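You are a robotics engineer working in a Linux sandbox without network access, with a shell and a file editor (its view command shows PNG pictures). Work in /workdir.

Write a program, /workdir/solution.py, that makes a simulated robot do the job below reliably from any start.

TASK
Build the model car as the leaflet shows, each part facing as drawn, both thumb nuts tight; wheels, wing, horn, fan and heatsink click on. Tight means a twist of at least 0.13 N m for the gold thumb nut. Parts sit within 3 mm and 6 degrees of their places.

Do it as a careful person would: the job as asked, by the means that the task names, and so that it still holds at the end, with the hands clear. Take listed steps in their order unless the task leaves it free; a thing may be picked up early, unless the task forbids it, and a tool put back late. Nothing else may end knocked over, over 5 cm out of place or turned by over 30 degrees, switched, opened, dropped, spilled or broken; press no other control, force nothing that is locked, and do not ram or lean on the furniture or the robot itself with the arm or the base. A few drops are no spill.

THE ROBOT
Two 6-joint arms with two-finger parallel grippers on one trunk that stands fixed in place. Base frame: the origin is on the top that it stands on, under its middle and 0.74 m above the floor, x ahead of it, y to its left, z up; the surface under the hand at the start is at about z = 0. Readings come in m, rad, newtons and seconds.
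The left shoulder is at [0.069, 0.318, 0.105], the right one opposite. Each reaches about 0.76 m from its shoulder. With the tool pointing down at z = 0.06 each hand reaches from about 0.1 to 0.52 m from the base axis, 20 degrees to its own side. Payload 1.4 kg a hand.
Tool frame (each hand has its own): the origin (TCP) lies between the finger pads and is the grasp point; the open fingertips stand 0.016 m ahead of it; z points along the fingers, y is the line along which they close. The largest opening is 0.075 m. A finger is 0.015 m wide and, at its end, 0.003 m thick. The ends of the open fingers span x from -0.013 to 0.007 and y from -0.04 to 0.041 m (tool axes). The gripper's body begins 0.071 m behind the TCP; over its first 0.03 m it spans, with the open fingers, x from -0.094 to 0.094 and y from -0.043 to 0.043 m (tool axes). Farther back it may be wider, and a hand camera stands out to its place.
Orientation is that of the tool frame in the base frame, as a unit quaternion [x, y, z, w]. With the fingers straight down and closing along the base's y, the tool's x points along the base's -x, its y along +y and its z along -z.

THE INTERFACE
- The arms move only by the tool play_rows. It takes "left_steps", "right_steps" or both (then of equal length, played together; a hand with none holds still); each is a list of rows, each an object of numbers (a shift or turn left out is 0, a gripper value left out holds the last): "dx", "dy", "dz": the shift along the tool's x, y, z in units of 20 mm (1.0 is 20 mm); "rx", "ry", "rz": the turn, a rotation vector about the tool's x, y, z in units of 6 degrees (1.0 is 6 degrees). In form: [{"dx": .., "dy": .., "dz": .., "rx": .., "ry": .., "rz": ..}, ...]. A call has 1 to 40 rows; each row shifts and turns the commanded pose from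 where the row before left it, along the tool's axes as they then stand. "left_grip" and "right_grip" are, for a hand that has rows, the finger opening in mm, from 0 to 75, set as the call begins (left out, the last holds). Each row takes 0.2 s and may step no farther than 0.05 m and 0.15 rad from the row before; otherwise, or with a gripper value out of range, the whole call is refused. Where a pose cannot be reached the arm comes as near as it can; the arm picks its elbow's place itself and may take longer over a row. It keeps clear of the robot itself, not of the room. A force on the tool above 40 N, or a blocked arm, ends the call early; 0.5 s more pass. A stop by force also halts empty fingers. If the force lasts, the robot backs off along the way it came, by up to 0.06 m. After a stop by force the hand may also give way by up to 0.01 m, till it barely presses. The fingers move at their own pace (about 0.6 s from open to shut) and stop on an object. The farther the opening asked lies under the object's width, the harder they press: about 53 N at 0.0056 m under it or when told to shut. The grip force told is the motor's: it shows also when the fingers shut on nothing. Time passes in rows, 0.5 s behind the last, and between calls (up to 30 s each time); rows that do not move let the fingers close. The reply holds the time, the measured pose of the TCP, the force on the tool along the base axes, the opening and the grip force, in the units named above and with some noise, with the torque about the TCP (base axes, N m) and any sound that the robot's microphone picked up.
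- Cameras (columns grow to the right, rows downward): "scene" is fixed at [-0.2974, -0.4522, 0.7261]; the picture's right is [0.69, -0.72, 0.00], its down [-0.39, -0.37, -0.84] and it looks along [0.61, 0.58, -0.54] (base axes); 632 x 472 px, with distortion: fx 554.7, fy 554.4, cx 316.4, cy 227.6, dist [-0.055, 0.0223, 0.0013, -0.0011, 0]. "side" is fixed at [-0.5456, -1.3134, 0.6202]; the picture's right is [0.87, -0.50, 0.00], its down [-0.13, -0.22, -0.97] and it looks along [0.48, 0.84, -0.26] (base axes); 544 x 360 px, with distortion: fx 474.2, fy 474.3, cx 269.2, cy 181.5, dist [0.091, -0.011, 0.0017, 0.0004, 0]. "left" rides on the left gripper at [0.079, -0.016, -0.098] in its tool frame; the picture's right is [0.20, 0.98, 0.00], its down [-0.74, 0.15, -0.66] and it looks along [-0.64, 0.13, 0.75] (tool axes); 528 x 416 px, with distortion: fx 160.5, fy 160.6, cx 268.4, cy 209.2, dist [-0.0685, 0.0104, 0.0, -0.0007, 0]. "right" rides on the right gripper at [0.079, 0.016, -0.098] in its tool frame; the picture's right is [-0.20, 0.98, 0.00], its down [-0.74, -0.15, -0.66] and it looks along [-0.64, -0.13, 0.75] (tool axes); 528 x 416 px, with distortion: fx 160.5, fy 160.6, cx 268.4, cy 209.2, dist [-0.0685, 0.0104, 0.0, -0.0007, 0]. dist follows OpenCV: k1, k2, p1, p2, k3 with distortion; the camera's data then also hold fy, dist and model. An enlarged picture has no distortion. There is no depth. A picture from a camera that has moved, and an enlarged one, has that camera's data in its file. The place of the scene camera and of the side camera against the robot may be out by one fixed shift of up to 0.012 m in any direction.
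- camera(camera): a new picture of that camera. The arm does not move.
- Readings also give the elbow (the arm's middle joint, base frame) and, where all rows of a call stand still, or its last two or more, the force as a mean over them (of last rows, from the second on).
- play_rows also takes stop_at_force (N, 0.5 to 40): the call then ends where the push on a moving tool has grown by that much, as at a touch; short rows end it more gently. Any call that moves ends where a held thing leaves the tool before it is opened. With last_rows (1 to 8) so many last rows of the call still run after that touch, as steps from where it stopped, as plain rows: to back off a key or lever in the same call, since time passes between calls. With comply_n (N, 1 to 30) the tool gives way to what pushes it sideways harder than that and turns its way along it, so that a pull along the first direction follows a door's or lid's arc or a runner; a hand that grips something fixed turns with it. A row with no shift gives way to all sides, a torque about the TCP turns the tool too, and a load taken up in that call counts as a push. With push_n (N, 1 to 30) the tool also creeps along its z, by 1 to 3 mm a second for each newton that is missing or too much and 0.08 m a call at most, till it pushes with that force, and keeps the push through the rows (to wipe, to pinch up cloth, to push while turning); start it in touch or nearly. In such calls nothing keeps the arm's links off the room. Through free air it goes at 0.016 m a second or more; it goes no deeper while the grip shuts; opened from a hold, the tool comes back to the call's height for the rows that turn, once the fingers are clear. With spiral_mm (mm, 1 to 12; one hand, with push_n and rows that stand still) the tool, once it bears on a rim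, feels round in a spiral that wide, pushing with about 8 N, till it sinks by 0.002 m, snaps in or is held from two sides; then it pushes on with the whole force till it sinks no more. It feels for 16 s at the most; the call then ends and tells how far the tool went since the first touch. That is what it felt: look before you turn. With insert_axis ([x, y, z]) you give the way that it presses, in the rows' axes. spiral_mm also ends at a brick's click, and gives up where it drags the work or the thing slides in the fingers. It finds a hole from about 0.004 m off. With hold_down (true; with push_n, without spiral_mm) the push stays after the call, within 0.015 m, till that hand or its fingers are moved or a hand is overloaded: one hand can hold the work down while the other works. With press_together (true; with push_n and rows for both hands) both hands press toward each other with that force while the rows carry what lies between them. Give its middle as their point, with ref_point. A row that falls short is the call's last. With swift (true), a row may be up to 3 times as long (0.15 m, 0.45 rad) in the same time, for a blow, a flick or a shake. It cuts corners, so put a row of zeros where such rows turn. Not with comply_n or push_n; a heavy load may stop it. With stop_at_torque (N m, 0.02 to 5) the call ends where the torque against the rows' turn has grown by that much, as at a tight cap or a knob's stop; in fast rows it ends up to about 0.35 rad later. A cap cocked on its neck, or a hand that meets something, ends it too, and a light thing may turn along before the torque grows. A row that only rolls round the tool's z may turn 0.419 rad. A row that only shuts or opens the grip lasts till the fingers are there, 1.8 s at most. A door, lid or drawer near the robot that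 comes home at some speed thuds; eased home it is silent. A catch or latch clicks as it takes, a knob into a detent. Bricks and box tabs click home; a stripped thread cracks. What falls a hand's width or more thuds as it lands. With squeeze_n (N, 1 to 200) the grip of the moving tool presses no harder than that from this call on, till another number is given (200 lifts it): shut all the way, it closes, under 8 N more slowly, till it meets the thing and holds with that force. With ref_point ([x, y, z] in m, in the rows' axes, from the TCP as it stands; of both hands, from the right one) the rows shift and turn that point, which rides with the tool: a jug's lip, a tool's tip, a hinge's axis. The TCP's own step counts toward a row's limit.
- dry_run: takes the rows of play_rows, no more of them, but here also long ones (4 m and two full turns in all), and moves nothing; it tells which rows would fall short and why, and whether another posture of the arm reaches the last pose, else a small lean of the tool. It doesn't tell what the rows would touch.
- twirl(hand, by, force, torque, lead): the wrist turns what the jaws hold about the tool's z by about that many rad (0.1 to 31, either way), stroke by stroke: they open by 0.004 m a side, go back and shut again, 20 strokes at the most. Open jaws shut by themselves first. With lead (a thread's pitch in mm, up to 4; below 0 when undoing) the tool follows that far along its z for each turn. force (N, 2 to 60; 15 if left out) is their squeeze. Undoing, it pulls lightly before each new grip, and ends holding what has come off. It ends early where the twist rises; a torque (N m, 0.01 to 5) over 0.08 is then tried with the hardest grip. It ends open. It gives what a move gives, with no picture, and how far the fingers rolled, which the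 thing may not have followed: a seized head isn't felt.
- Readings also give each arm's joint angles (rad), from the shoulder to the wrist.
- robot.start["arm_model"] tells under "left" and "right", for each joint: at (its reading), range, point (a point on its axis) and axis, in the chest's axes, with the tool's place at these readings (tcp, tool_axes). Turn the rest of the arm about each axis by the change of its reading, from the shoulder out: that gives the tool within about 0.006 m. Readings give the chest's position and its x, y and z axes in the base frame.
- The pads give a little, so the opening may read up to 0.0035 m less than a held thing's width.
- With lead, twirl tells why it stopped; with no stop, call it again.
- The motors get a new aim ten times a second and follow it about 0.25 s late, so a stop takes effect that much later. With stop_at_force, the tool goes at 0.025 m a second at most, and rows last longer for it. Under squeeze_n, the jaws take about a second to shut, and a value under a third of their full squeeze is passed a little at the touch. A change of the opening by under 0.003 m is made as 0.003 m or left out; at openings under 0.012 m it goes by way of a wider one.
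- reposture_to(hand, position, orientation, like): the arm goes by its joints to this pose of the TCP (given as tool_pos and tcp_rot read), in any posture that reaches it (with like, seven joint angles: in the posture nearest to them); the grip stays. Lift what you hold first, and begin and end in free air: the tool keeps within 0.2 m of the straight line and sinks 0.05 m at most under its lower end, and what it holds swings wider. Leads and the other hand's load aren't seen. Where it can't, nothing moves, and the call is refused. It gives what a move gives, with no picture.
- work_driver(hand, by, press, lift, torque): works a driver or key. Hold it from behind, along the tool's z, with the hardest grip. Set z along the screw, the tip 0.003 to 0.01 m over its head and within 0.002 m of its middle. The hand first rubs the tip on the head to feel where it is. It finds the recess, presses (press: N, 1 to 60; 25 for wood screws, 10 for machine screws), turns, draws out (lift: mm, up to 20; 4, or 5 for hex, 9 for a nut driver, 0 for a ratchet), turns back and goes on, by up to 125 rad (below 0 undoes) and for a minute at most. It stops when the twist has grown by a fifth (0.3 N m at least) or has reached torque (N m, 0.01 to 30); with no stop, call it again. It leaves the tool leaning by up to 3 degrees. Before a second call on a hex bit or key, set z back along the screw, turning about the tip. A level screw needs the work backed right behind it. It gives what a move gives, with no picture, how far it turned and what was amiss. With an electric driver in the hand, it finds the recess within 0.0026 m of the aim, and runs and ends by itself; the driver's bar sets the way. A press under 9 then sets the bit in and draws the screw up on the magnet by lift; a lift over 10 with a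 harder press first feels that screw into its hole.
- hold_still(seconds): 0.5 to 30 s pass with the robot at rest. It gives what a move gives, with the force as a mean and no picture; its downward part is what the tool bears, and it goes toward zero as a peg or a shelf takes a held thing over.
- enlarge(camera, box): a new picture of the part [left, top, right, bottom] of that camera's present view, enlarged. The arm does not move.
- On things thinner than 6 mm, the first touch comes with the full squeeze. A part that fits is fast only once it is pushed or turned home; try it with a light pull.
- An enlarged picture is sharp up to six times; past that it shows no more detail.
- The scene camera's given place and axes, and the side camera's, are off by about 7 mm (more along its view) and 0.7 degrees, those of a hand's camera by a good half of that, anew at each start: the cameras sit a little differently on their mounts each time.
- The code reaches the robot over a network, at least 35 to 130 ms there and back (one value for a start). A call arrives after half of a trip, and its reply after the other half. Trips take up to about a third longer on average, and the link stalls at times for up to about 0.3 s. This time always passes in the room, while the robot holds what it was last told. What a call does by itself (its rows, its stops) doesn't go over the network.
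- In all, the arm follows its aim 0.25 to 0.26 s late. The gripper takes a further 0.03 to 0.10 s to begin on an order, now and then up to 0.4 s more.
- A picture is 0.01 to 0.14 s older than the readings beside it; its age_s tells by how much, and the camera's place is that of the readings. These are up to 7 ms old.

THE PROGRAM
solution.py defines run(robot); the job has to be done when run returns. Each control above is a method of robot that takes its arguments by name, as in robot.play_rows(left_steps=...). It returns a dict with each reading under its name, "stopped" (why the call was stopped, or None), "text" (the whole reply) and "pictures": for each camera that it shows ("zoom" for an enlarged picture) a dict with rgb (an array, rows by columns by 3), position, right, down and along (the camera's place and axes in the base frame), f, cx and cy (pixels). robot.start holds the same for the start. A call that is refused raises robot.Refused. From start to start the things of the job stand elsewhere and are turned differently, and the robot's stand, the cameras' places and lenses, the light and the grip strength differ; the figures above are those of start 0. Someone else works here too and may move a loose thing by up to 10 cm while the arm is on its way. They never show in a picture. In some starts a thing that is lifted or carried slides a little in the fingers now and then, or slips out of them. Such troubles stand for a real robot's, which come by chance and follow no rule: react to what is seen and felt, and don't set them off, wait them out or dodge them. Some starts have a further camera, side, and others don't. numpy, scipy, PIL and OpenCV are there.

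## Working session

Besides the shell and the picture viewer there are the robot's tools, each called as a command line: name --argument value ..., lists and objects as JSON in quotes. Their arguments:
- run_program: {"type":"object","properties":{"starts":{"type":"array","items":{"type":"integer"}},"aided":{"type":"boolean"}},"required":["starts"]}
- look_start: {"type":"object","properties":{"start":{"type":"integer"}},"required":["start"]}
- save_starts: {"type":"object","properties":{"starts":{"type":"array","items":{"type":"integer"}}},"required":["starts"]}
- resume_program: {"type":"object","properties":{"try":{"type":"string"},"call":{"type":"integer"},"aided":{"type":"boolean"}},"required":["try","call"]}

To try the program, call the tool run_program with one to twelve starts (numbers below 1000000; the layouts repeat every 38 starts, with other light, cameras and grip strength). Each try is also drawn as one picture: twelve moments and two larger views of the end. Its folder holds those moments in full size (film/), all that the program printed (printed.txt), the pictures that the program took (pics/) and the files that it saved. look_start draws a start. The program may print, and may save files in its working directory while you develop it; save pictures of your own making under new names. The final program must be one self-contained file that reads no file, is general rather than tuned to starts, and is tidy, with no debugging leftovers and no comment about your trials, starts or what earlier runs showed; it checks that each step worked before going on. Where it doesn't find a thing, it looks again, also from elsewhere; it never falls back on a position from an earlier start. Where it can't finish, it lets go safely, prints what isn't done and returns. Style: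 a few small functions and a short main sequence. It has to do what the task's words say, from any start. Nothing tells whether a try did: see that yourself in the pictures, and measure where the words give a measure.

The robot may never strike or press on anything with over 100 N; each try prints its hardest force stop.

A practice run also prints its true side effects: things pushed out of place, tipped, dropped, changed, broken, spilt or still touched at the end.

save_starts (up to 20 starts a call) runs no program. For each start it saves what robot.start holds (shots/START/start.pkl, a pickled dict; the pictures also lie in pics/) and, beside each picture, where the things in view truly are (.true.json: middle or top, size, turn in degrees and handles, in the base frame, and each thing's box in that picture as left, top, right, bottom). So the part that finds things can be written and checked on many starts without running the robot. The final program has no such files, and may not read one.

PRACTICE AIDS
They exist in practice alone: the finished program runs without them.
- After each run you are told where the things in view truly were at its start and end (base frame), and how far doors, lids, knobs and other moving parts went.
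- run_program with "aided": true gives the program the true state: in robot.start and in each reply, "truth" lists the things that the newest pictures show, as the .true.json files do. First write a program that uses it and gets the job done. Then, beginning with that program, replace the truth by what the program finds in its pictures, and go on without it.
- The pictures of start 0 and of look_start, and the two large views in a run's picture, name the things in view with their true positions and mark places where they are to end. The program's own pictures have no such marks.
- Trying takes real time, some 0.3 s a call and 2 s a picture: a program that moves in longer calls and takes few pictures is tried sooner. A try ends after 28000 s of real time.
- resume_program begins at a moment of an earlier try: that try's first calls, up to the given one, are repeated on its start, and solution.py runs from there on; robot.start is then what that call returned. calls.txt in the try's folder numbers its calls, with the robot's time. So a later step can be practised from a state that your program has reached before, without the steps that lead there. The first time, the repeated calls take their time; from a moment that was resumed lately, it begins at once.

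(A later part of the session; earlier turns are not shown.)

```bash
cd /workdir; cat dev/src/50_arm.py dev/src/60_cell.py
```

```text
# ---------------------------------------------------------------- the arms

FINGER = [(16, -1, 7, -0.2, 2.9), (-7.2, -24.5, 6, 0.3, 7.1), (-55.6, -69, 7.8, 3.9, 25.3)]  # z, x from, x to, y from, y to
PALM = box(-44, 0, 104, 118, -86, -56, "skip") + rod(-44, 0, 32, -185, -86, "skip")
WRIST_BALLS = np.array([(-65, 0, 0, 46), (0, 0, -20, 42), (-40, 0, -60, 46), (0, 0, -74, 48)])
FORE_BALLS = np.array([(0, 0, 0, 55), (-35, 0, 45, 55), (-25, 0, 100, 48), (-15, 0, 150, 45), (-8, 0, 200, 45)])
UPPER_BALLS = np.array([(0, 0, 150, 45), (0, 0, 210, 48)])
HOME = np.array([0, -0.6, 1.3, 1.15, 0, 0])
FLAWS = np.r_[25, 20, 10, rad([0.6, 1, 1.5]), 1.5, 1, 2.5, rad([0.5] * 3), rad([0.7, 0.7, 4, 0.8, 2.5]), rad([0.3, 0.2, 0.3, 0.3])]
BASE, HAND, OFFSETS, SAGGING = slice(0, 6), slice(6, 12), slice(12, 17), slice(17, 21)
STIFFNESS = np.array([80, 80, 80, 10, 10, 10])  # N m/rad
DRAG = np.array([2, 6, 4.5, 5, 3.5, 3]) / 1000  # how far friction keeps each joint behind its command
SAG, PLAY, JITTER = rad([0.45, 0.05, 0.3, -0.4]), rad(0.12), spread(0.3, 0.3, 0.3, 0.08, 0.08, 0.08)


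def fingers(opening, paint="skip"):
    rings = [np.array([(x0, y0, z), (x1, y0, z), (x1, y1, z), (x0, y1, z)]) + (0, opening / 2, 0) for z, x0, x1, y0, y1 in FINGER]
    return [Solid(a * (1, side, 1), b * (1, side, 1), paint) for a, b in zip(rings, rings[1:]) for side in (1, -1)]


def hand_balls():
    """Balls that fill the hand: x, y, z, radius, and how each follows the opening."""
    balls = []
    for z in 14.4, 10, 4, -3, -12, -23, -36, -50:
        x0, x1, y0, y1 = (np.interp(-z, -np.array(FINGER)[:, 0], np.array(FINGER)[:, k]) for k in range(1, 5))
        radius = (y1 - y0) / 2
        for x in np.linspace(x0 + radius, x1 - radius, 2 + int((x1 - x0) / (3 * radius + 3))):
            balls += [(x, side * (y0 + radius), z, radius + 0.03 * (14 - z), side / 2) for side in (1, -1)]
    balls += [(x, y, -74, 18, 0) for x in (-83, -57, -32, -7) for y in (-32, 0, 32)]
    balls += [(-44, 0, z, 35, 0) for z in (-105, -140)] + [(83, 0, -103, 22, 0), (50, 0, -118, 19, 0), (15, 0, -118, 19, 0)]
    return np.array(balls)


HAND_BALLS = hand_balls()


def hand_at(opening, balls=HAND_BALLS):
    return balls[:, :3] + np.multiply.outer(opening, np.outer(balls[:, 4], (0, 1, 0)))


def camera_pose(data):
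    pose = shift(*1000 * np.asarray(data["position"]))
    pose[:3, :3] = Rotation.from_matrix(np.c_[data["right"], data["down"], data["along"]]).as_matrix()
    return pose


LIMBS = [Body(solids) for solids in (box(0, 0, 100, 100, -40, UPPER + 50, "skip"), box(-20, 0, 130, 100, -50, FORE + 45, "skip"),
                                     box(-30, 0, 160, 90, -120, 45, "skip"), PALM + fingers(20) + box(50, 0, 110, 70, -135, -80, "skip"))]


class Arm:
    """One arm. Its readings are off, so it keeps a model of its flaws that it learns from pictures of the chassis."""

    def __init__(self, robot, name):
        self.robot, self.name, self.sign = robot, name, np.array([-1, 1, 1, 1, -1, -1] if name == "left" else [1] * 6)
        axes = 1000 * (np.array(robot.start["arm_model"][name]["point"]) + robot.start["chest position"])
        self.foot = self.base = shift(*axes[0, :2], axes[1, 2])
        self.trim, self.holding, self.snapped, self.held = HERE, False, False, 0.0
        self.q, self.slack, self.load, self.grasp, self.shunned = np.zeros(6), 0.0, None, None, []
        self.take(robot.start)
        self.command, self.opening = self.reading, self.width
        self.mount = inv(self.foot @ self.reading) @ camera_pose(robot.start["pictures"][name])
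        self.lens = {key: value for key, value in robot.start["pictures"][name].items()}
        self.flaws, self.doubt, self.sightings = np.zeros(len(FLAWS)), np.diag(FLAWS ** 2), []
        self.belief = self.flaws, inv(self.doubt)
        self.balls = HAND_BALLS.copy()
        self.balls[-3:, 1] = self.mount[1, 3] * np.array([1, 0.6, 0.3])

    def take(self, reply):
        """Takes over the readings of a reply."""
        angles = (np.array(reply[self.name + "_joint angles"])[[0, 1, 3, 4, 5, 6]] - [0, 0, 0, 0, np.pi / 2, 0]) * self.sign
        self.reading = links(angles)[3]
        self.reading[:3, 3] = 1000 * np.array(reply[self.name + "_tool_pos"]) - self.foot[:3, 3]
        q = solve(self.reading)
        q = q if np.abs(q - angles).max() < 0.004 else angles
        self.slack, self.q = np.clip(self.slack - (q[0] - self.q[0]), -PLAY, PLAY), q
        self.reply, self.width = reply, 1000 * reply[self.name + "_width"]
        for sound in re.findall(r"\b(snap|pop)\b", reply.get("text", "")):
            self.snapped = sound == "snap"

    # ---- where things truly are

    @staticmethod
    def errors(q, flaws):
        """True joint angles less their readings: fixed offsets, and the sag under the arm's weight."""
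        upper, fore, wrist, tool = links(q)
        elbow, heel, hand = (norm(frame[..., :2, 3], axis=-1) for frame in (fore, wrist @ shift(z=-WRIST), tool @ shift(-44, 0, -90)))
        loads = np.stack([(hand + 0.8 * heel + 0.8 * elbow) / 1000, (hand + 0.8 * heel - 1.8 * elbow) / 500, (hand - heel) / 150,
                          np.sin(q[..., 4])], -1)
        return np.r_[0, flaws[OFFSETS]] + loads * (SAG + flaws[SAGGING]) @ np.eye(4, 6, 1)

    def frames(self, q, flaws=None):
        """The links and the tool in the world, at these readings."""
        flaws = self.flaws if flaws is None else flaws
        *frames, tool = (self.trim @ self.base @ motion(flaws[BASE]) @ frame for frame in links(q + self.errors(q, flaws)))
        return *frames, tool @ motion(flaws[HAND])

    def joints(self, tool):
        """The readings at which the tool is truly at these poses; NaN where it can't get."""
        true = solve(inv(self.trim @ self.base @ motion(self.flaws[BASE])) @ tool @ inv(motion(self.flaws[HAND])))
        q = true - self.errors(true - np.r_[0, self.flaws[OFFSETS]], self.flaws)
        return np.where(((q > LOWEST + 0.01) & (q < HIGHEST - 0.01)).all(-1, keepdims=True), q, np.nan)

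    @property
    def posture(self):
        return self.q + [self.slack, 0, 0, 0, 0, 0]

    @property
    def tool(self):
        return self.frames(self.posture)[3]

    def sensitivity(self, q):
        """How each flaw moves the camera, in the world's axes."""
        back = inv(self.frames(q)[3])
        return np.stack([step_of(self.frames(q, self.flaws + 1e-4 * probe)[3] @ back) / 1e-4 for probe in np.eye(len(FLAWS))], -1)

    def camera_doubt(self):
        slopes, to_world = self.sensitivity(self.posture), adjoint(self.tool @ self.mount)
        return slopes @ self.doubt @ slopes.T + to_world @ JITTER @ to_world.T

    def learn(self, camera, told):
        """Adds where a picture shows the camera to be, and fits the flaws to all such pictures."""
        self.trim, to_world = HERE, adjoint(camera)
        self.sightings.append((self.posture, camera, inv(inv(told + 1e-9 * np.eye(6)) + to_world @ JITTER @ to_world.T)))
        postures, cameras, trusts = (np.array(column) for column in zip(*self.sightings))
        slopes, (believed, trust) = self.sensitivity(postures), self.belief
        for round_ in range(4):
            misses = step_of(cameras @ inv(self.frames(postures)[3] @ self.mount))
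            weights = trusts / (1 + np.einsum("ni,nij,nj->n", misses, trusts, misses) / 12 * (round_ > 0))[:, None, None]
            weighted = slopes.swapaxes(1, 2) @ weights
            self.doubt = inv((weighted @ slopes).sum(0) + trust)
            self.flaws = self.flaws + self.doubt @ (np.einsum("nij,nj->i", weighted, misses) - trust @ (self.flaws - believed))
        self.trim = camera @ inv(self.tool @ self.mount)

    def allow_for_play(self):
        """Sums up the pictures so far, and allows that the chassis has since shifted on its stand."""
        into_base = adjoint(inv(self.base))
        self.doubt[BASE, BASE] += into_base @ spread(0.7, 1.2, 0, 0, 0, 0.25) @ into_base.T
        self.belief, self.sightings = (self.flaws, inv(self.doubt)), []

    def room(self, q, scene, opening, load=np.zeros((0, 3))):
        """How far each ball of the hand, of its load (points in the tool's frame) and of the arm stays from a scene."""
        upper, fore, wrist, tool = self.frames(q)
        groups = [(tool, hand_at(opening, self.balls), self.balls[:, 3]), (tool, load, np.full(load.shape[-2], 0.5))]
        groups += [(frame, balls[:, :3], balls[:, 3]) for frame, balls in ((wrist, WRIST_BALLS), (fore, FORE_BALLS), (upper, UPPER_BALLS))]
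        centres = np.concatenate([carry(frame, points) for frame, points, _ in groups], -2)
        radii, held = np.concatenate([radii for _, _, radii in groups]), len(self.balls) + load.shape[-2]
        room = clearance(scene, centres, radii)
        local = carry(inv(upper), centres[..., :held, :])
        local[..., 2] -= np.clip(local[..., 2], 0, UPPER)
        room[..., :held] = np.minimum(room[..., :held], norm(local, axis=-1) - radii[:held] - np.where(radii[:held] < 15, 56, 44))
        return room

    def cargo(self):
        return carry(inv(self.grasp), self.load.skin) if self.load else np.zeros((0, 3))

    def bulk(self):
        """The arm where it rests while the other one works."""
        return zip(LIMBS, self.frames(self.q if self.holding else HOME))

    def hand(self):
        """What the hand hides from its own camera."""
        return Body(fingers(self.width) + PALM), self.tool

    # ---- moving

    def rows(self, poses):
        steps = step_of(inv(np.r_[[self.command], poses[:-1]]) @ poses) / np.repeat([20, rad(6)], 3)
        return {self.name + "_steps": [dict(zip(("dx", "dy", "dz", "rx", "ry", "rz"), map(float, step))) for step in steps]}

    def allows(self, tool):
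        """Whether the robot's own guard lets the hand come to a pose."""
        q = self.joints(tool)
        above = np.r_[q[0], HOME[1:]]
        postures = np.r_[np.linspace(self.q, above, 9)[1:], np.linspace(above, q, 9)[1:]]
        return "last pose" not in self.robot.dry_run(**self.rows(links(postures)[3]))["text"]

    def play(self, postures, grip=None, **options):
        """Plays rows through these readings. Tells whether they all ran."""
        poses = links(np.array(postures))[3] if len(postures) else self.command[None]
        if grip is not None:
            self.opening = options[self.name + "_grip"] = float(np.clip(grip, 0, 75))
        for chunk in np.array_split(poses, 1 + (len(poses) - 1) // 40):
            before = self.q  #DEV
            self.take(self.robot.play_rows(**self.rows(chunk), **options))
            self.command = chunk[-1]
            note_reply(self, options, before, chunk)  #DEV
            halted = self.reply["stopped"] or "out of reach" in self.reply["text"]
            if halted:
                self.command = self.reading
            if self.load and self.width < self.held / 2:
                part, self.load = self.load, None
                part.lose(self.tool[:3, 3])
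                raise Trouble(f"the {part.name} has slipped out of the fingers")
            if halted:
                return False
        return True

    def through(self, corners):
        """Postures, a row apart, that lead by the joints from the command through these corners."""
        postures, last = [], solve(self.command)
        for corner in corners:
            samples = links(np.linspace(last, corner, 11))[3]
            far, turned = gap(samples[:-1], samples[1:])
            count = 1 + int(10 * max(far.max() / 32, turned.max() / 7.5))
            postures += [*np.linspace(last, corner, count + 1)[1:], corner]
            last = corner
        return postures

    def swing(self, corners, grip=None):
        self.trim = HERE
        if not self.play(self.through(corners)[:-1], grip):
            raise Trouble(f"the {self.name} arm was stopped on its way")
        self.restate(self.command)

    def loaded(self, q, spot, force):
        """The command at which the soft joints, held at a posture, press a spot of the tool's frame with just that force."""
        points = carry(self.frames(q + np.eye(7, 6, -1) / 1000)[3], [spot])[:, 0]
        return np.clip(q + (points[1:] - points[0]) @ force / STIFFNESS, LOWEST + 0.01, HIGHEST - 0.01)

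    def bear(self, point, force):
        return self.play(self.through([self.loaded(self.q, carry(inv(self.tool), [point])[0], force)]))

    def restate(self, command):
        """Gives a pose close by outright: rows only add to the last command, and a push or a stop shifts that."""
        pose = self.foot @ command
        try:
            self.take(self.robot.reposture_to(hand=self.name, position=list(pose[:3, 3] / 1000), like=self.reply[self.name + "_joint angles"],
                                              orientation=list(Rotation.from_matrix(pose[:3, :3]).as_quat())))
            self.command = command
        except self.robot.Refused as refusal:
            log("  REFUSED", refusal)  #DEV
            self.command = self.reading

    def line(self, goal, pace):
        """Postures along a straight line to a pose of the tool."""
        start = self.tool
        far, turned = gap(start, goal)
        postures = self.joints(start @ motion(np.linspace(0, step_of(inv(start) @ goal), 2 + int(max(far / pace, turned / 4)))[1:]))
        if np.isnan(postures).any():
            raise Trouble(f"the {self.name} arm can't reach that far")
        return postures

    def slide(self, goal, pace=10.0, **options):
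        postures = self.line(goal, pace)
        return self.play(postures + DRAG * np.clip((postures[-1] - self.q) / 0.004, -1, 1), **options)

    def settle(self, goal, within=0.5, tries=8, free=(0, 0, 1)):
        """Nudges the command till the joints' friction has let the tool come to a pose; along one way it may be further off."""
        for _ in range(tries):
            miss = (self.tool - goal)[:3, 3]
            note_settle(self, goal)  #DEV
            if norm(miss - 0.6 * (miss @ free) * np.array(free)) < within and gap(self.tool, goal)[1] < 0.6 + within:
                return
            target = self.line(goal, 100)[-1]
            if not self.play([target + 0.7 * (solve(self.command) - target) + 0.7 * np.clip(target - self.posture, -0.02, 0.02)]):
                return

    def grip(self, opening, **options):
        self.play([], opening, **options)

    # ---- seeing

    def picture(self, point=None, radius=None):
        """A picture from the hand; with a point, an enlarged one of the ball round it."""
        camera = self.tool @ self.mount
        if point is None:
            return Picture(self.robot.camera(camera=self.name)["pictures"][self.name], camera)
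        wide = Picture(self.lens, camera)
        corners = wide.pixels(point + radius * unit(np.array(list(itertools.product((-1, 0, 1), repeat=3)))))
        zoom = np.clip((wide.size / np.ptp(corners, axis=0)).min(), 1.1, 5)
        corner = np.clip((corners.min(0) + corners.max(0) - wide.size / zoom) / 2, 0, wide.size - wide.size / zoom)
        frame = [int(value) for value in np.r_[corner, corner + wide.size / zoom]]
        return Picture(self.robot.enlarge(camera=self.name, box=frame)["pictures"]["zoom"], camera)

    def find_fingers(self):
        """Corrects the camera's place on the hand by where it sees the open fingers."""
        picture, body = self.picture(carry(self.tool, [(0, 0, -4)])[0], 42), Body(fingers(self.width, "black"))
        backdrop = (Body(box(0, 0, 2000, 2000, 200, 210, "table")), self.tool)
        guesses = [fit(picture, body, self.tool @ shift(*offset), spread(5, 5, 5, 0.03, 0.03, 0.03), [backdrop], (4, 2))[0]
                   for offset in np.r_[5 * np.eye(3), -5 * np.eye(3)]]
        pose, _, share = max((fit(picture, body, guess, spread(2, 2, 2, 0.2, 0.2, 0.2), [backdrop], (1, 1)) for guess in guesses),
                             key=lambda result: result[2])
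        log("fingers", self.name, share, step_of(inv(self.tool) @ pose) * DEG); show("fingers", picture, body, pose, [backdrop])  #DEV
        if share > 0.4:
            self.mount = inv(pose) @ picture.pose
        return share > 0.4


# ---------------------------------------------------------------- the bench as the robot knows it

TRUNK = Body(rod(0, 0, 62, 0, 65, "skip") + rod(0, 0, 40, 65, 700, "skip"))
FOOT = Body(box(-35, 0, 84, 212, 0, 10, "skip") + box(-30, 0, 94, 176, 0, 57, "skip") + box(-28, 0, 100, 70, 0, 108, "skip"))
WORKING = np.array([0, 0.45, 1.3, 1.4, 0, 0])
LIFTS = [(-8, 0, 4), (0, -10, 4), (-16, 0, 8), (-20, 12, 4), (-12, -12, 12), (-30, 10, 10), (-40, 25, 0), (-35, 0, 20)]


class Cell:
    def __init__(self, robot):
        self.robot, self.arms, self.parts = robot, [Arm(robot, "left"), Arm(robot, "right")], kit()
        self.strap = next(part for part in self.parts if part.name == "strap")
        self.random, self.mounts, self.rod_rack, self.busy = np.random.default_rng(0), HERE, HERE, None

    def robot_body(self):
        return [(TRUNK, self.mounts)] + [(FOOT, arm.base @ shift(*arm.flaws[:2], -arm.foot[2, 3])) for arm in self.arms]

    def scene(self, arm, *without):
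        """Everything that an arm could run into or that could be in its view, but these parts."""
        other = self.arms[arm is self.arms[0]]
        parts = [(part.body, part.pose) for part in self.parts if part.pose is not None and part not in without and part is not arm.load]
        return [(TABLE, HERE), (CHASSIS, HERE), (RACKS, HERE), (ROD_RACK, self.rod_rack), (ROOM, HERE), *self.robot_body(), *other.bulk(), *parts]

    def view(self, arm, *without):
        """The scene, with the arm's own hand and load."""
        load = [(arm.load.body, arm.tool @ inv(arm.grasp))] if arm.load and arm.load not in without else []
        return self.scene(arm, *without) + [arm.hand()] + load

    def route(self, arm, goal, opening, extra=(), margin=14.0):
        """Postures by which an arm gets to a goal without touching anything; with a smaller margin if it has to be."""
        scene, load = self.scene(arm) + list(extra), arm.cargo()
        ends = np.array([arm.q, goal])
        spare, places = arm.room(ends, scene, opening, load), arm.frames(ends)[3]

        def free(start, end):
            postures = np.linspace(start, end, 3 + int(np.abs(end - start) @ (550, 550, 400, 250, 200, 130) / 20))
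            far, turned = gap(places[:, None], arm.frames(postures)[3])
            allowed = np.minimum(spare, spare.min(1, keepdims=True) + 4)[:, None] - 1 + 0.2 * (far + turned)[..., None]
            return (arm.room(postures, scene, opening, load) > np.minimum(allowed.min(0), margin)).all()

        if free(*ends):
            return [goal]
        trees = [[arm.q]], [[goal]]
        for attempt, side in itertools.product(range(70), (0, 1)):
            if attempt < len(LIFTS):
                path, step = trees[side][0], np.r_[0, rad(LIFTS[attempt]), 0, 0]
            else:
                path = trees[side][self.random.integers(len(trees[side]))]
                step = (HOME - path[-1]) * self.random.uniform(0, 0.5, 6) + self.random.normal(0, 0.15, 6)
            path = path + [np.clip(path[-1] + step, LOWEST + 0.03, HIGHEST - 0.03)]
            if free(*path[-2:]):
                trees[side].append(path)
                for other in sorted(trees[1 - side], key=lambda other: norm(other[-1] - path[-1]))[:4]:
                    if free(path[-1], other[-1]):
                        return (other + path[::-1] if side else path + other[::-1])[1:]
        if margin < 4:
            raise Trouble(f"no free way for the {arm.name} arm")
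        return self.route(arm, goal, opening, extra, margin - 5.5)

    def make_way(self, arm):
        """Sends the other arm home, unless it holds the car down."""
        other = self.arms[arm is self.arms[0]]
        if np.abs(other.q - HOME).max() > 0.1 and not other.holding:
            other.swing(self.route(other, HOME, other.opening))

    def travel(self, arm, goal, opening=None, extra=()):
        self.make_way(arm)
        self.busy, width = arm, arm.width if opening is None else max(arm.width, opening)
        arm.swing(self.route(arm, goal, width, extra), opening)

    def roomy(self, arm, tool, way, opening):
        """The first pose along a way at which the hand and its load are well clear of everything, or else the best."""
        tools = shift(*np.outer(way, range(0, 60, 6))) @ tool
        postures = arm.joints(tools)
        count = np.argmax(np.r_[np.isnan(postures[:, 0]), True])
        if not count:
            raise Trouble(f"the {arm.name} arm can't reach that far")
        return tools[np.argmax(np.minimum(arm.room(postures[:count], self.scene(arm), opening, arm.cargo()).min(1), 13) - np.arange(count) / 9)]

    def approach(self, arm, tool, way, opening=None):
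        """Takes the hand to a pose, at last straight against a way."""
        start = self.roomy(arm, tool, way, arm.width if opening is None else opening)
        self.travel(arm, arm.joints(start), opening)
        if gap(start, tool)[0] > 1:
            arm.slide(tool)

    def withdraw(self, arm, way):
        goal = self.roomy(arm, arm.tool, way, arm.width)
        if gap(arm.tool, goal)[0] > 1:
            arm.slide(goal)

    def sight(self, arm, picture, roughly=False):
        """Sets a picture's pose right by the chassis in it, and lets the arm learn from that."""
        others, guesses = [entry for entry in self.view(arm) if entry[0] is not CHASSIS], [HERE]
        if roughly:
            eye = picture.pose
            tipped = [eye @ turn("x", angle) @ inv(eye) for angle in rad([0, 3.5, -3.5])[:1 if arm.sightings else 3]]
            guesses += [pose for _, pose in search(picture, CHASSIS, tipped, 20 if arm.sightings else 45, others[:1])]
        doubt = arm.camera_doubt() * 2
        pose, told, share = max((fit(picture, CHASSIS, guess, doubt, others, (3, 2, 1) if roughly else (2, 1)) for guess in guesses),
                                key=lambda result: result[2])
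        log("  sight", arm.name, share, "tcp off", step_of(inv(arm.tool) @ inv(pose) @ arm.tool) * DEG)  #DEV
        if roughly or share < 0.45: show("sight", picture, CHASSIS, pose, others)  #DEV
        if share > 0.45:
            picture.pose = inv(pose) @ picture.pose
            arm.learn(picture.pose, told)
        return share > 0.45

    def viewpoints(self, arm, targets, reach, floor, count=25):
        """Free postures, with all of the arm above some floor, from which the hand's camera is aimed at one of these
        points; and which of the points it then sees."""
        draw, n = self.random.uniform, 1500
        aims = targets[self.random.integers(len(targets), size=n)]
        heading = np.arctan2(*(aims - arm.base[:3, 3]).T[1::-1])
        tools = turn("z", heading) @ turn("y", rad(draw(115, 195, n))) @ turn("x", rad(draw(-40, 40, n))) @ turn("z", rad(draw(-100, 100, n)))
        cameras = tools @ arm.mount
        rays = unit(np.c_[draw(-0.3, 0.3, n), draw(-0.8, -0.4, n), np.ones(n)]) * draw(*reach, (n, 1))
        tools[:, :3, 3] = aims - cameras[:, :3, 3] - np.einsum("nij,nj->ni", cameras[:, :3, :3], rays)
        postures = arm.joints(tools)
        postures = postures[~np.isnan(postures[:, 0])][:10 * count]
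        scene = self.scene(arm)
        postures = postures[arm.room(postures, scene + [layer(floor)], 75).min(1, initial=20) >= 19][:count]
        hand, found = Body(fingers(75) + PALM), []
        for q in postures:
            tool = arm.frames(q)[3]
            found.append((q, visible(Picture(arm.lens, tool @ arm.mount), targets, scene + [(hand, tool)], 1.3 * reach[1])))
        return found


def layer(height):
    """The space up to some height, to keep out of while it is not known what lies on the bench."""
    return Body(box(0, 0, 2000, 3000, 0, height, "skip")), HERE


def visible(picture, points, scene, reach):
    rays = points - picture.pose[:3, 3]
    seen = picture.inside(picture.pixels(points), 18) & (norm(rays, axis=1) < reach) & (unit(rays) @ picture.pose[:3, 2] > 0.45)
    seen[seen] = cast(scene, picture.pose[:3, 3], rays[seen])[0] > 0.99
    return seen


def chassis_in(data):
    """Where a picture shows the chassis in the base frame, and how clearly."""
    picture, table = Picture(data, camera_pose(data)), [(TABLE, shift(400))]
    guesses = [shift(x, y) for x in (280, 400) for y in range(-240, 601, 120)]
    found = [entry for guess in guesses for entry in search(picture, CHASSIS, [guess], 70, table)]
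    fits = [fit(picture, CHASSIS, pose, spread(12, 12, 6, 0.6, 0.6, 2), table, (3, 2, 1)) for _, pose in sorted(found, key=lambda entry: -entry[0])[:3]]
    return max(((share, pose) for pose, _, share in fits), key=lambda entry: entry[0], default=(0, HERE))


def get_bearings(cell):
    """Folds the arms, finds the chassis, and lets each arm learn its flaws by looking at it from many postures."""
    share, pose = chassis_in(cell.robot.start["pictures"]["scene"])
    for arm in cell.arms:
        arm.swing([arm.q + rad([0, -12, -2, 0, 0, 0]), np.r_[arm.q[0], HOME[1:]], HOME], 75)
    for camera in cell.robot.start["pictures"]:
        if share < 0.33:
            share, pose = chassis_in(cell.robot.camera(camera=camera)["pictures"][camera])
    log("chassis", share, step_of(pose) * DEG)  #DEV
    if share < 0.33:
        raise Trouble("the chassis is nowhere to be seen")
    cell.mounts = inv(shift(*pose[:2, 3]) @ turn("z", step_of(pose)[5]))
    for arm in cell.arms:
        arm.base = cell.mounts @ arm.foot
    marks = np.array([(x, y, DECK + 9.0) for x in (-45, 0, 45) for y in range(-180, 181, 45)])
    for arm in cell.arms:
        arm.base, steady = cell.mounts @ arm.foot, False
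        for _ in range(12):
            floor = 85 if arm.sightings else 125
            views = cell.viewpoints(arm, marks, (190 if arm.sightings else 260, max(330, norm(arm.base[:2, 3]) - 300)), floor)
            if not views or len(arm.sightings) >= 7:
                break
            q = max(views, key=lambda view: view[1].sum() * min([2.5] + [norm((view[0] - old[0]) * (2, 1, 1, 1, 2, 1)) for old in arm.sightings]))[0]
            cell.travel(arm, q, extra=[layer(floor - 20)])
            steady = steady or arm.find_fingers()
            cell.sight(arm, arm.picture(np.array([0, 0, DECK]), 140), roughly=len(arm.sightings) < 4)
        cell.mounts = shift(*(arm.frames(WORKING)[3] - arm.base @ links(WORKING)[3])[:2, 3]) @ cell.mounts
        log("mounts", step_of(inv(cell.mounts)) * DEG)  #DEV
        log("flaws", arm.name, arm.flaws * np.r_[DEG, DEG, [57.3] * 9])  #DEV
```

```bash
cd /workdir; cat dev/src/30_models.py dev/src/45_dev.py dev/devrun.py | cut -c1-260; cat dev/res dev/full
```

```text
# ---------------------------------------------------------------- the kit and the bench
# The world frame lies on the bench under the middle of the chassis: x away from the robot, y to the car's front.

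PAINTS = dict(any=(np.nan,) * 3, skip=(np.nan,) * 3, table=(170, 170, 170), deck=(62, 62, 66), black=(45, 45, 48),
              rim=(135, 137, 145), blue=(25, 90, 165), steel=(np.nan,) * 3, rotor=(np.nan,) * 3, wood=(160, 120, 70), white=(185, 182, 172),
              red=(165, 35, 42), yellow=(205, 165, 40), green=(50, 130, 70), orange=(205, 100, 48), gold=(165, 125, 45),
              purple=(110, 45, 150), lime=(160, 185, 45), foam=(70, 70, 76))
DECK, FRONT, REAR, AXLE, STAND_END = 33.0, 112.0, -155.0, 54.0, -87.0
HERE, UP = np.eye(4), np.array([0, 0, 1.0])


def chassis():
    half = [(40, -198), (57.5, -92), (57.5, 91.5), (42, 182)]
    solids = prism(np.r_[half, np.array(half[::-1]) * (-1, 1)], DECK - 2.5, DECK, "deck")
    for bay in (-28, -7, 48, 96), (31, -42, 36, 42), (31, 14, 28, 38), (31, 68, 22, 42), (2, -126, 42, 32):
        solids += rim(*bay, np.add([(0, 0), (0, 5.6), (2.3, 8), (2.3, 0)], (0, DECK)), "rim")
    for y in 52, -66:
        solids += rod(-28, y, 4.8, DECK, DECK + 23.8, "blue") + rod(-28, y, 2.5, DECK + 23.8, DECK + 38.6, "steel")
    solids += rod(46, -82, 5.7, DECK, DECK + 16.1, "black") + hole(46, -82, 2.75, DECK + 16.1)
    solids += mirrored(rod(30, 160, 6.9, DECK, DECK + 14, "black") + hole(30, 160, 3.75, DECK + 14))
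    solids += mirrored(rod(25, -188, 5.3, DECK, DECK + 62, "black") + rod(25, -188, 2.9, DECK + 62, DECK + 70.2, "black"))
    for y in FRONT, REAR:
        solids += mirrored(box(50, y, 6, 15, DECK, DECK + 28, "blue") + across(
            y, AXLE, rod(0, 0, 5.85, 53, 64, "blue") + rod(0, 0, 7.25, 64, 69.7, "steel") + rod(0, 0, 3, 69.7, 85, "steel")))
    solids += across(REAR, AXLE, rod(0, 0, 21.5, -39, -33, "white") + rod(0, 0, 3.4, -47, 47, "steel"))
    solids += mirrored(prism(np.array([(9, 95.9), (47, 99.9), (47, 102.1), (9, 98.1)]), DECK + 8.4, DECK + 10.6, "skip"))
    solids += box(0, FRONT, 94, 11.5, DECK + 10, DECK + 13.4, "black") + box(0, -0.5, 131.3, 174.5, 0, DECK - 3.5, "wood")
    return solids + mirrored(box(62, 70, 8, 30, DECK - 3.5, DECK + 3, "skip") + box(62, -70, 8, 30, DECK - 3.5, DECK + 3, "skip"))


def racks():
    solids = box(90, -326, 150, 135, 0, 4, "wood") + box(-145, 0, 28, 120, 0, 2, "wood")
    solids += [solid for x in (50, 130) for y in (-271, -311, -340, -380) for solid in box(x, y, 28, 5, 4, 12, "white")]
    return solids + box(-145, 35, 27, 8, 2, 10, "white") + box(-145, -35, 27, 8, 2, 10, "white")


def surroundings():
    """Room that the hands keep out of: the leaflet, the walls, the corner with the mug, and the neighbouring job."""
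    leaflet = along_x([(-210, 0), (205, 0), (205, 1), (-210, 1)], 156, 353, "any")[0].corners
    ridge = leaflet + (0, 0, 267) + np.where(leaflet[:, :1] < 200, (131, 0, 0), 0)
    return ([Solid(leaflet[[0, 1, 5, 4]], ridge[[0, 1, 5, 4]], "any")] + box(403, 0, 100, 2400, 0, 900, "any")
            + box(0, 560, 1400, 100, 0, 900, "any") + rod(265, 420, 42, 0, 102, "any") + box(265, 365, 40, 45, 10, 92, "any")
            + rod(292, -422, 36, 0, 205, "any") + box(-20, -600, 200, 160, 0, 12, "any")
            + box(-10, -850, 230, 380, 0, 90, "any") + box(240, -850, 240, 440, 0, 330, "any"))


TABLE, CHASSIS = Body(box(-50, -300, 820, 1640, -30, -0.01, "table")), Body(chassis())
RACKS, ROOM = Body(racks()), Body(surroundings())
ROD_RACK = Body(box(85, 310, 60, 150, 0, 5, "wood") + [solid for y in (260, 310, 360) for solid in rod(85, y, 8, 5, 22, "wood")])


class Part:
    """A part of the kit. Its own frame lies in its underside; it goes home along that frame's -z.

    seat: its pose on the car. folds: in how many turns about z it looks the same. grips: (point, closing axis, width).
    entry: how far from its seat it first meets the car. fastening: "click", "thread" or none.
    tints: the colours that give it away. slot: its pose in a rack, if it has one."""

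    def __init__(self, name, solids, seat, folds, grips, entry, fastening, tints, slot=None, drop=0, lean=180, caught=None):
        self.name, self.body, self.seat, self.entry, self.fastening = name, Body(solids), seat, entry, fastening
        self.caught, self.thin = caught or entry - min(4, entry / 3), self.body.high[0] < 7
        self.tints, self.slot, self.drop, self.folds = tints.split(), slot, drop, turn("z", np.arange(folds) * 2 * np.pi / folds)
        self.pose, self.lost_at, self.skin = slot, None, self.body.skin(9)
        self.placed = self.fast = self.fitted = False
        self.body.name = name  #DEV
        self.grips, self.lean = grips, lean
        self.find_grasps([0], 12)

    def find_grasps(self, skews, pace):
        """Lists the poses of the hand on the part. Fingers that close on it askew can only take it to another place on the bench."""
        rows = []
        for (point, axis, width), flip, pitch, depth, skew in itertools.product(self.grips, (0, np.pi), rad(np.arange(0, 360, pace)), (6, 10, 13), rad(skews)):
            frame = turn("z", np.pi / 2) if axis == "x" else HERE if axis == "y" else turn("x", np.arctan2(axis[2], axis[1]))
            frame = turn("z", skew) @ frame @ turn("y", pitch) @ turn("z", flip)
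            if (flip == 0 or len(self.folds) % 2 or any(point[:2])) and not (skew and frame[2, 2] > -0.4):
                awkward = (np.arccos(-frame[2, 2]) / 0.8) ** 2 + (depth - 6) ** 2 / 30 + norm(point[:2]) / 15 + 12 * np.sqrt(abs(skew))
                rows.append((shift(*point) @ frame @ shift(3 - 0.4 * depth, 0, -depth), width, awkward, skew))
        grasps, widths, awkward, skews = (np.array(column, float) for column in zip(*rows))
        fits = np.zeros(len(rows), bool)
        for wider in range(14):
            untried = ~fits & (widths < 68) & ((skews != 0) | (wider == 0))
            fits[untried] = clearance([(self.body, HERE)], carry(grasps[untried], hand_at(widths[untried] + 3)), HAND_BALLS[:, 3]).min(1) > 0
            widths[~fits] += 3
        self.grasps, self.widths, self.awkward, self.skews = grasps[fits], widths[fits], awkward[fits], skews[fits]
        self.final = (-self.grasps[:, 2, 2] > np.cos(rad(self.lean + 1))) & (self.skews == 0)

    @property
    def middle(self):
        return carry(self.pose, [self.body.middle])[0]

    def lose(self, place):
        self.pose, self.lost_at, self.placed = None, place, False


def heatsink():
    def arch(y):
        return np.sqrt(19.6 ** 2 - y ** 2) - 11.4

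    fins = [solid for y in np.arange(-3.5, 4) * 3.98 for solid in box(0, y, 30, 1.4, arch(y) - 1, 17, "blue")]
    ys = np.linspace(-14.6, 14.6, 5)
    return fins + [solid for a, b in zip(ys, ys[1:]) for solid in along_x(
        [(a, arch(a) - 1.5), (b, arch(b) - 1.5), (b, arch(b)), (a, arch(a))], -15, 15, "blue")]


def kit():
    """The parts in the leaflet's order."""
    servo = filleted(1, box(0, 0, 20, 40, 0, 28, "black")) + box(0, 0, 20.3, 40.3, 8.5, 20, "red") + rod(0, 10, 3, 28, 34, "gold")
    controller = filleted(1.2, box(0, 0, 34, 40, 0, 20, "green")) + rim(0, 0, 29, 29, [(0, 20), (0, 22), (2.4, 24), (2.4, 20)], "green")
    motor = box(0, 0, 40, 30, 0, 14, "black") + across(0, 26, rod(0, 0, 18, -25, 25, "steel") + rod(0, 0, 16, 25, 27.5, "black")
                                                       + rod(0, 0, 1.5, -34, -25, "steel") + rod(0, 0, 8, -41, -34, "gold"))
    battery = filleted(2, box(0, 0, 46, 94, 0, 24, "orange")) + box(0, 0, 37, 86.5, 24, 24.1, "black")
    corner = np.array([(14, 12), (12, 14), (-12, 14), (-14, 12)])
    fan = prism(np.r_[corner, -corner], 0, 12, "black") + hole(0, 0, 12.35, 12, "rotor")
    horn = rod(0, 0, 8, 0, 11, "purple") + hole(0, 0, 3.4, 11)
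    horn += prism(np.array([(-24, -2.4), (-6, -4.4), (-6, 4.4), (-24, 2.4)]), 7.8, 11, "purple")
    side = np.array([(62, -18.5), (62, 6), (41, 17.3), (21, 23.3)])
    bumper = prism(np.r_[side, [(0, 25.2)], side[::-1] * (-1, 1)], 0, 15, "foam") + mirrored(hole(30, 0, 7.5, 15))
    end = 8.5 * np.c_[np.cos(np.linspace(0, np.pi, 7)), np.sin(np.linspace(0, np.pi, 7))] + (0, 60.5)
    strap = prism(np.r_[end, -end], 0, 4, "red") + hole(0, 59, 2.9, 4) + hole(0, -59, 2.9, 4)
    nut = rod(0, 0, 6.5, 0, 4.7, "gold") + rod(0, 0, 11, 4.7, 14, "gold") + hole(0, 0, 3, 14)
    wing = box(0, 1.7, 140.6, 37.6, 0, 2.5, "lime") + along_x([(-17, 0), (-18.2, 2.8), (-26.2, 14.4), (-27.8, 13.2)], -70.3, 70.3, "lime")
    wing += mirrored(along_x([(-26.8, 0), (20.4, 0), (20.4, 8), (-1.3, 21.5), (-28.5, 21.5)], 70.3, 72.5, "lime") + hole(25, 0, 3.25, 2.5))
    aerial = rod(0, 0, 2.2, 0, 105.5, "orange") + rod(0, 0, 3, 105.5, 112, "black")
    post = rod(0, 0, 3.42, 0, 70, "blue") + rod(0, 0, 6.45, 47.4, 50.2, "blue")
    wheel = rod(0, 0, 28.6, 0, 2, "black", 29) + rod(0, 0, 29, 2, 23, "black") + rod(0, 0, 29, 23, 25, "black", 28.6)
    wheel += hole(0, 0, 22.15, 0, "white") + hole(0, 0, 22.15, 25, "white")
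    parts = [
        Part("servo", servo, shift(31, 68, DECK), 1, [((0, 0, 19), "x", 20), ((0, 0, 19), "y", 40)], 8, "", "dark red"),
        Part("receiver", filleted(1.5, box(0, 0, 26, 36, 0, 17, "yellow")), shift(31, 14, DECK), 2,
             [((0, 0, 12.5), "x", 26), ((0, 0, 12.5), "y", 36)], 8, "", "yellow", drop=2),
        Part("speed controller", controller, shift(31, -42, DECK), 2, [((0, 0, 15), "x", 34), ((0, 0, 15), "y", 40)], 8, "", "green"),
        Part("motor", motor, shift(2, -126, DECK), 1, [((0, 0, 26), "y", 36), ((0, 0, 32), "x", 52.5)], 8, "", "grey yellow dark"),
        Part("battery", battery, shift(-28, -7, DECK), 2, [((0, y, 15), "x", 46) for y in (0, 14, 30)], 8, "", "orange"),
        Part("fan", fan, shift(31, -42, DECK + 20), 4, [((0, 0, 10), "x", 28)], 4, "click", "dark orange"),
        Part("horn", horn, shift(31, 78, DECK + 28), 1, [((0, 0, 7), "y", 16)], 6, "click", "purple"),
        Part("heatsink", heatsink(), shift(2, -126, DECK + 37.3), 2, [((0, 0, 11), "x", 30), ((0, 0, 10), "y", 29.2)], 7, "click", "blue"),
        Part("bumper", bumper, shift(0, 160, DECK), 1, [((0, 3.3, 8), "y", 43.7)], 14, "", "grey"),
        Part("strap", strap, shift(-28, -7, DECK + 24), 2, [((0, y, 3), "x", 17) for y in (0, 56)], 15, "", "red", shift(-145, 0, 10), 4)]
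    parts += [Part("thumb nut", nut, shift(-28, y, DECK + 27.4), 24, [((0, 0, 9.5), "y", 22)], 11, "thread", "yellow", lean=0) for y in (52, -66)]
    parts += [Part("wing", wing, shift(0, -188, DECK + 62), 1, [((0, -22.8, 9), (0, 4, 3), 2.2), ((71.4, -10, 13), "x", 2.2), ((-71.4, -10, 13), "x", 2.2)],
                   8, "poke", "lime"),
              Part("aerial", aerial, shift(46, -82, DECK), 24, [((0, 0, z), "y", 4.4) for z in (50, 70, 90)], 16, "", "orange",
                   shift(85, 260, 5))]
    parts += [Part("body post", post, shift(x, 160, DECK), 24, [((0, 0, z), "y", 6.9) for z in (35, 62)], 14, "", "blue",
                   shift(85, y, 5)) for x, y in ((30, 310), (-30, 360))]
    for out, x in (-1, 50), (1, 130):
        facing = turn("y", out * np.pi / 2)
        parts += [Part("wheel", wheel, shift(out * 65.3, y, AXLE) @ facing, 24, [((24, 0, 12.5), (0, 0, 1), 25)], 15, "pinch", "dark",
                       shift(x - out * 12.5, slot, 34) @ facing, 5, caught=7.5) for y, slot in ((FRONT, -291), (REAR, -360))]
    return parts


import time, os, pickle  #DEV
np.set_printoptions(precision=2, suppress=True, linewidth=220)  #DEV
DEG, DEVS = np.array([1, 1, 1, 57.296, 57.296, 57.296]), dict(n=0, t=0, calls=0, file=None, save=True)  #DEV
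def log(*a):  #DEV
    if DEVS["file"] is None: DEVS["file"] = open("log.txt", "w") if "runs" in os.getcwd() else __import__("sys").stdout  #DEV
    __import__("builtins").print(f"[{DEVS['calls']} t{DEVS['t']:.0f} c{time.process_time():.0f}]", *[round(float(x), 2) if isinstance(x, (float, np.floating)) else x for x in a], file=DEVS["file"], flush=True)  #DEV
def show(tag, picture, body=None, pose=None, others=(), more=()):  #DEV
    if not DEVS["save"]: return  #DEV
    im = (255 * (picture.rgb[..., ::-1] / 255.) ** .75).astype(np.uint8).copy()  #DEV
    for (b, p, ot), col in zip(([(body, pose, others)] if body else []) + list(more), [(0, 255, 0), (255, 0, 255), (0, 255, 255)] * 9):  #DEV
        o = Outline(picture, b, p, ot, 4)  #DEV
        for u in o.pixels: im[int(round(u[1])), int(round(u[0]))] = col  #DEV
    DEVS["n"] += 1; name = f"v{DEVS['n']:03d}_{tag}".replace(" ", "_"); cv2.putText(im, name, (3, 12), 0, .42, (0, 255, 255), 1); cv2.imwrite(name + ".jpg", im, [1, 92])  #DEV
    pickle.dump(dict(png=cv2.imencode(".png", picture.rgb)[1], pose=picture.pose, lens=picture.lens, focal=picture.focal, centre=picture.centre, at=pose, extra=[(k if k else b, q) for b, q in others for k in [{id(TABLE): 'TABLE', id(CHASSIS): 'CHASSIS', id(RAC
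def note_reply(arm, options, before=None, chunk=None):  #DEV
    if DEVS['save'] and before is not None: pickle.dump(dict(call=DEVS['calls'], arm=arm.name, before=before, cmd=solve(chunk), q=arm.q, options=options, load=arm.load and arm.load.name, force=arm.reply[arm.name + '_contact_force'], stopped=arm.reply['stopped'
    r = arm.reply; DEVS["t"] = r["time_s"]  #DEV
    odd = [l for l in r["text"].split("\n") if l and not l.startswith(("left_", "right_", "time_s", "chest", "left joints", "right joints"))]  #DEV
    if odd or r["stopped"]: log("  NOTE", arm.name, r["stopped"], odd, "F", r[arm.name + "_contact_force"])  #DEV
def note_settle(arm, goal):  #DEV
    if DEVS.get("settle"): log("    settle", (arm.tool - goal)[:3, 3], gap(arm.tool, goal)[1])  #DEV
def checkpoint(cell, tag):  #DEV
    if DEVS["save"]: pickle.dump(cell, open(f"ck{DEVS['calls']:04d}_{tag}.pkl".replace(" ", "_"), "wb"))  #DEV
"""Dev harness: counts calls, saves and restores checkpoints."""
import sys, pickle, traceback, os
sys.path.insert(0,'/workdir/dev')
import car
from car import *
car.print=lambda *a:None
class Proxy:
    def __init__(s, robot): s._r=robot; s.start=robot.start; s.Refused=robot.Refused
    def __getattr__(s, k):
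        if k.startswith('_'): raise AttributeError(k)
        f=getattr(s._r,k)
        def g(**a):
            DEVS['calls']+=1
            return f(**a)
        return g
    def __reduce__(s): return (type(None),())
def resume(robot, run, call):
    import glob
    f=glob.glob(f'/workdir/runs/{run}/ck{call:04d}_*.pkl')[0]
    cell=pickle.load(open(f,'rb')); cell.robot=Proxy(robot); DEVS['calls']=call
    refresh(cell)
    for a in cell.arms:
        a.robot=cell.robot; old=a.tool; a.take(robot.start)
    return cell
def guard(f,*a):
    try: return f(*a)
    except Exception: log('CRASH',traceback.format_exc())
def startno(): return int(os.getcwd().split('start')[-1].split('_')[0])
def compare(cell):
    from mock import truth
    T=truth(startno())
    for p in cell.parts:
        if p.slot is not None: continue
        c=[t for t in T if t.name==p.name and t.pose is not None]
        if p.pose is None: log('CMP',p.name,'MISSING',[t.pose[:2,3] for t in c]); continue
        if not c: log('CMP',p.name,'no truth',p.pose[:3,3]); continue
        t=min(c,key=lambda t:norm(t.middle-p.middle)); log('CMP',p.name,p.middle-t.middle,gap(p.pose@p.folds,t.pose)[1].min())
def offline(run, tag):
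    import glob
    f=sorted(glob.glob(f'/workdir/runs/*{run}*/ck*{tag}*.pkl'))[-1]; DEVS['save']=False
    cell=pickle.load(open(f,'rb')); refresh(cell); return cell
def refresh(cell):
    cell.strap=cell.parts[9]
    for a in cell.arms: a.__dict__.setdefault('shunned',[]); a.__dict__.setdefault('holding',False); a.__dict__.setdefault('snapped',False); cell.__dict__.setdefault('rod_rack',HERE); a.__dict__.setdefault('belief',(0*a.flaws,np.diag(FLAWS**-2)))
    for p,n in zip(cell.parts,kit()):
        for k,v in n.__dict__.items():
            if k not in p.__dict__ or k not in ('pose','fitted','home'): setattr(p,k,v)
def why(cell,arm,part,pose,way,slack=8,top=6,wanted=None):
    G=(pose@part.folds[:,None]@part.grasps); W=np.broadcast_to(part.widths,G.shape[:2]); m=np.ones(G.shape[:2],bool)&(True if wanted is None else wanted); G=G[m]; W=np.minimum(W[m]+slack,75)
    Q=np.array([arm.joints(shift(*o)@G) for o in along(np.array(way,float),12)]); ok=~np.isnan(Q[...,0]).any(0); print(arm.name,'reachable at 0:',(~np.isnan(Q[0,:,0])).sum(),'all way:',ok.sum(),'of',len(G))
    if not ok.any(): return
    sc=cell.scene(arm,part); Q=Q[:,ok]; G=G[ok]; W=W[ok]; R=np.array([arm.room(q,sc,W) for q in Q]); nf=arm.balls[:,4].nonzero()[0].size; R[...,nf:]-=3; best=R.min((0,2))
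    names={id(TABLE):'TABLE',id(CHASSIS):'CHASSIS',id(RACKS):'RACKS',id(ROD_RACK):'ROD_RACK',id(ROOM):'ROOM',id(TRUNK):'TRUNK',id(FOOT):'FOOT'}
    for i in np.argsort(-best)[:top]:
        k,b=np.unravel_index(R[:,i].argmin(),R[:,i].shape); r=[arm.room(Q[k,i],[e],W[i])[b] for e in sc]; e=sc[np.argmin(r)]
        print('  room',best[i].round(1),'tilt',np.degrees(np.arccos(-G[i,2,2])).round(),'step',k,'ball',b,'finger' if b<nf else arm.balls[b,:3] if b<len(arm.balls) else 'arm',('SELF' if arm.room(Q[k,i],[],W[i])[b]<=min(r) else names.get(id(e[0]),getattr(e[0],'
def jac(q):
    T=links(q)[3]; J=np.zeros((6,6))
    for i in range(6):
        d=np.zeros(6); d[i]=1e-5; U=links(q+d)[3]
        J[:3,i]=(U-T)[:3,3]/1e-5/1000; J[3:,i]=Rotation.from_matrix(U[:3,:3]@T[:3,:3].T).as_rotvec()/1e-5
    return J
def tell(arm,tag=''):
    W=np.r_[arm.reply[arm.name+'_contact_force'],arm.reply[arm.name+'_ft_torque']]; e=solve(arm.command)-arm.q; tau=-jac(arm.q).T@W
    log(tag,'W',W,'e',e*1000,'tau',tau,'K',np.round(tau/e),'tool',arm.tool[:3,3],arm.reply.get('heard'))
def full(robot,first=0,cell=None):
    if cell is None:
        cell=Cell(Proxy(robot)); get_bearings(cell); checkpoint(cell,'bearings')
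        try: survey(cell,cell.parts)
        except Trouble as t: log('TROUBLE',t)
        compare(cell); checkpoint(cell,'survey')
    for p in cell.parts[first:]:
        if not p.fitted and not install(cell,p): log('GIVEUP',p.name); break
    for arm in cell.arms: cell.make_way(arm)
    log('END',sum(p.fitted for p in cell.parts),[p.name for p in cell.parts if not p.fitted][:1])
def prepass(robot):
    cell=Cell(Proxy(robot)); get_bearings(cell); checkpoint(cell,'bearings')
    try: survey(cell,cell.parts)
    except Trouble as t: log('TROUBLE',t)
    compare(cell); checkpoint(cell,'survey')
    for p in cell.parts:
        if p.slot is None: persist(cell,p,True)
    log('END',[p.name for p in cell.parts if p.slot is None and (p.pose is None or hemmed_in(cell,p))])
#!/bin/bash
# res run tag from to : writes a solution.py that resumes at a checkpoint; prints try and call
d=$(ls -d /workdir/runs/*$1* | tail -1); f=$(ls $d/ck*$2*.pkl | tail -${N:-1} | head -1); n=$((10#$(basename $f | cut -c3-6)))
cat > /workdir/solution.py <<F
import sys; sys.path.insert(0,'/workdir/dev')
from devrun import *
def go(robot):
    cell=resume(robot,'$(basename $d)',$n)
    $3
def run(robot): guard(go,robot)
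F
echo $(basename $d) $n
#!/bin/bash
# freezes the present build for a batch and writes a wrapper that runs it whole
cd /workdir; python3 dev/build.py; d=/tmp/frozen/$(date +%H%M%S); mkdir -p $d; cp dev/car.py dev/devrun.py $d; sed -i "s#sys.path.insert(0,'/workdir/dev')#sys.path.append('/workdir/dev')#" $d/devrun.py
cat > solution.py <<F
import sys; sys.path.insert(0,'$d')
from devrun import *
def run(robot): guard(full,robot)
F
```

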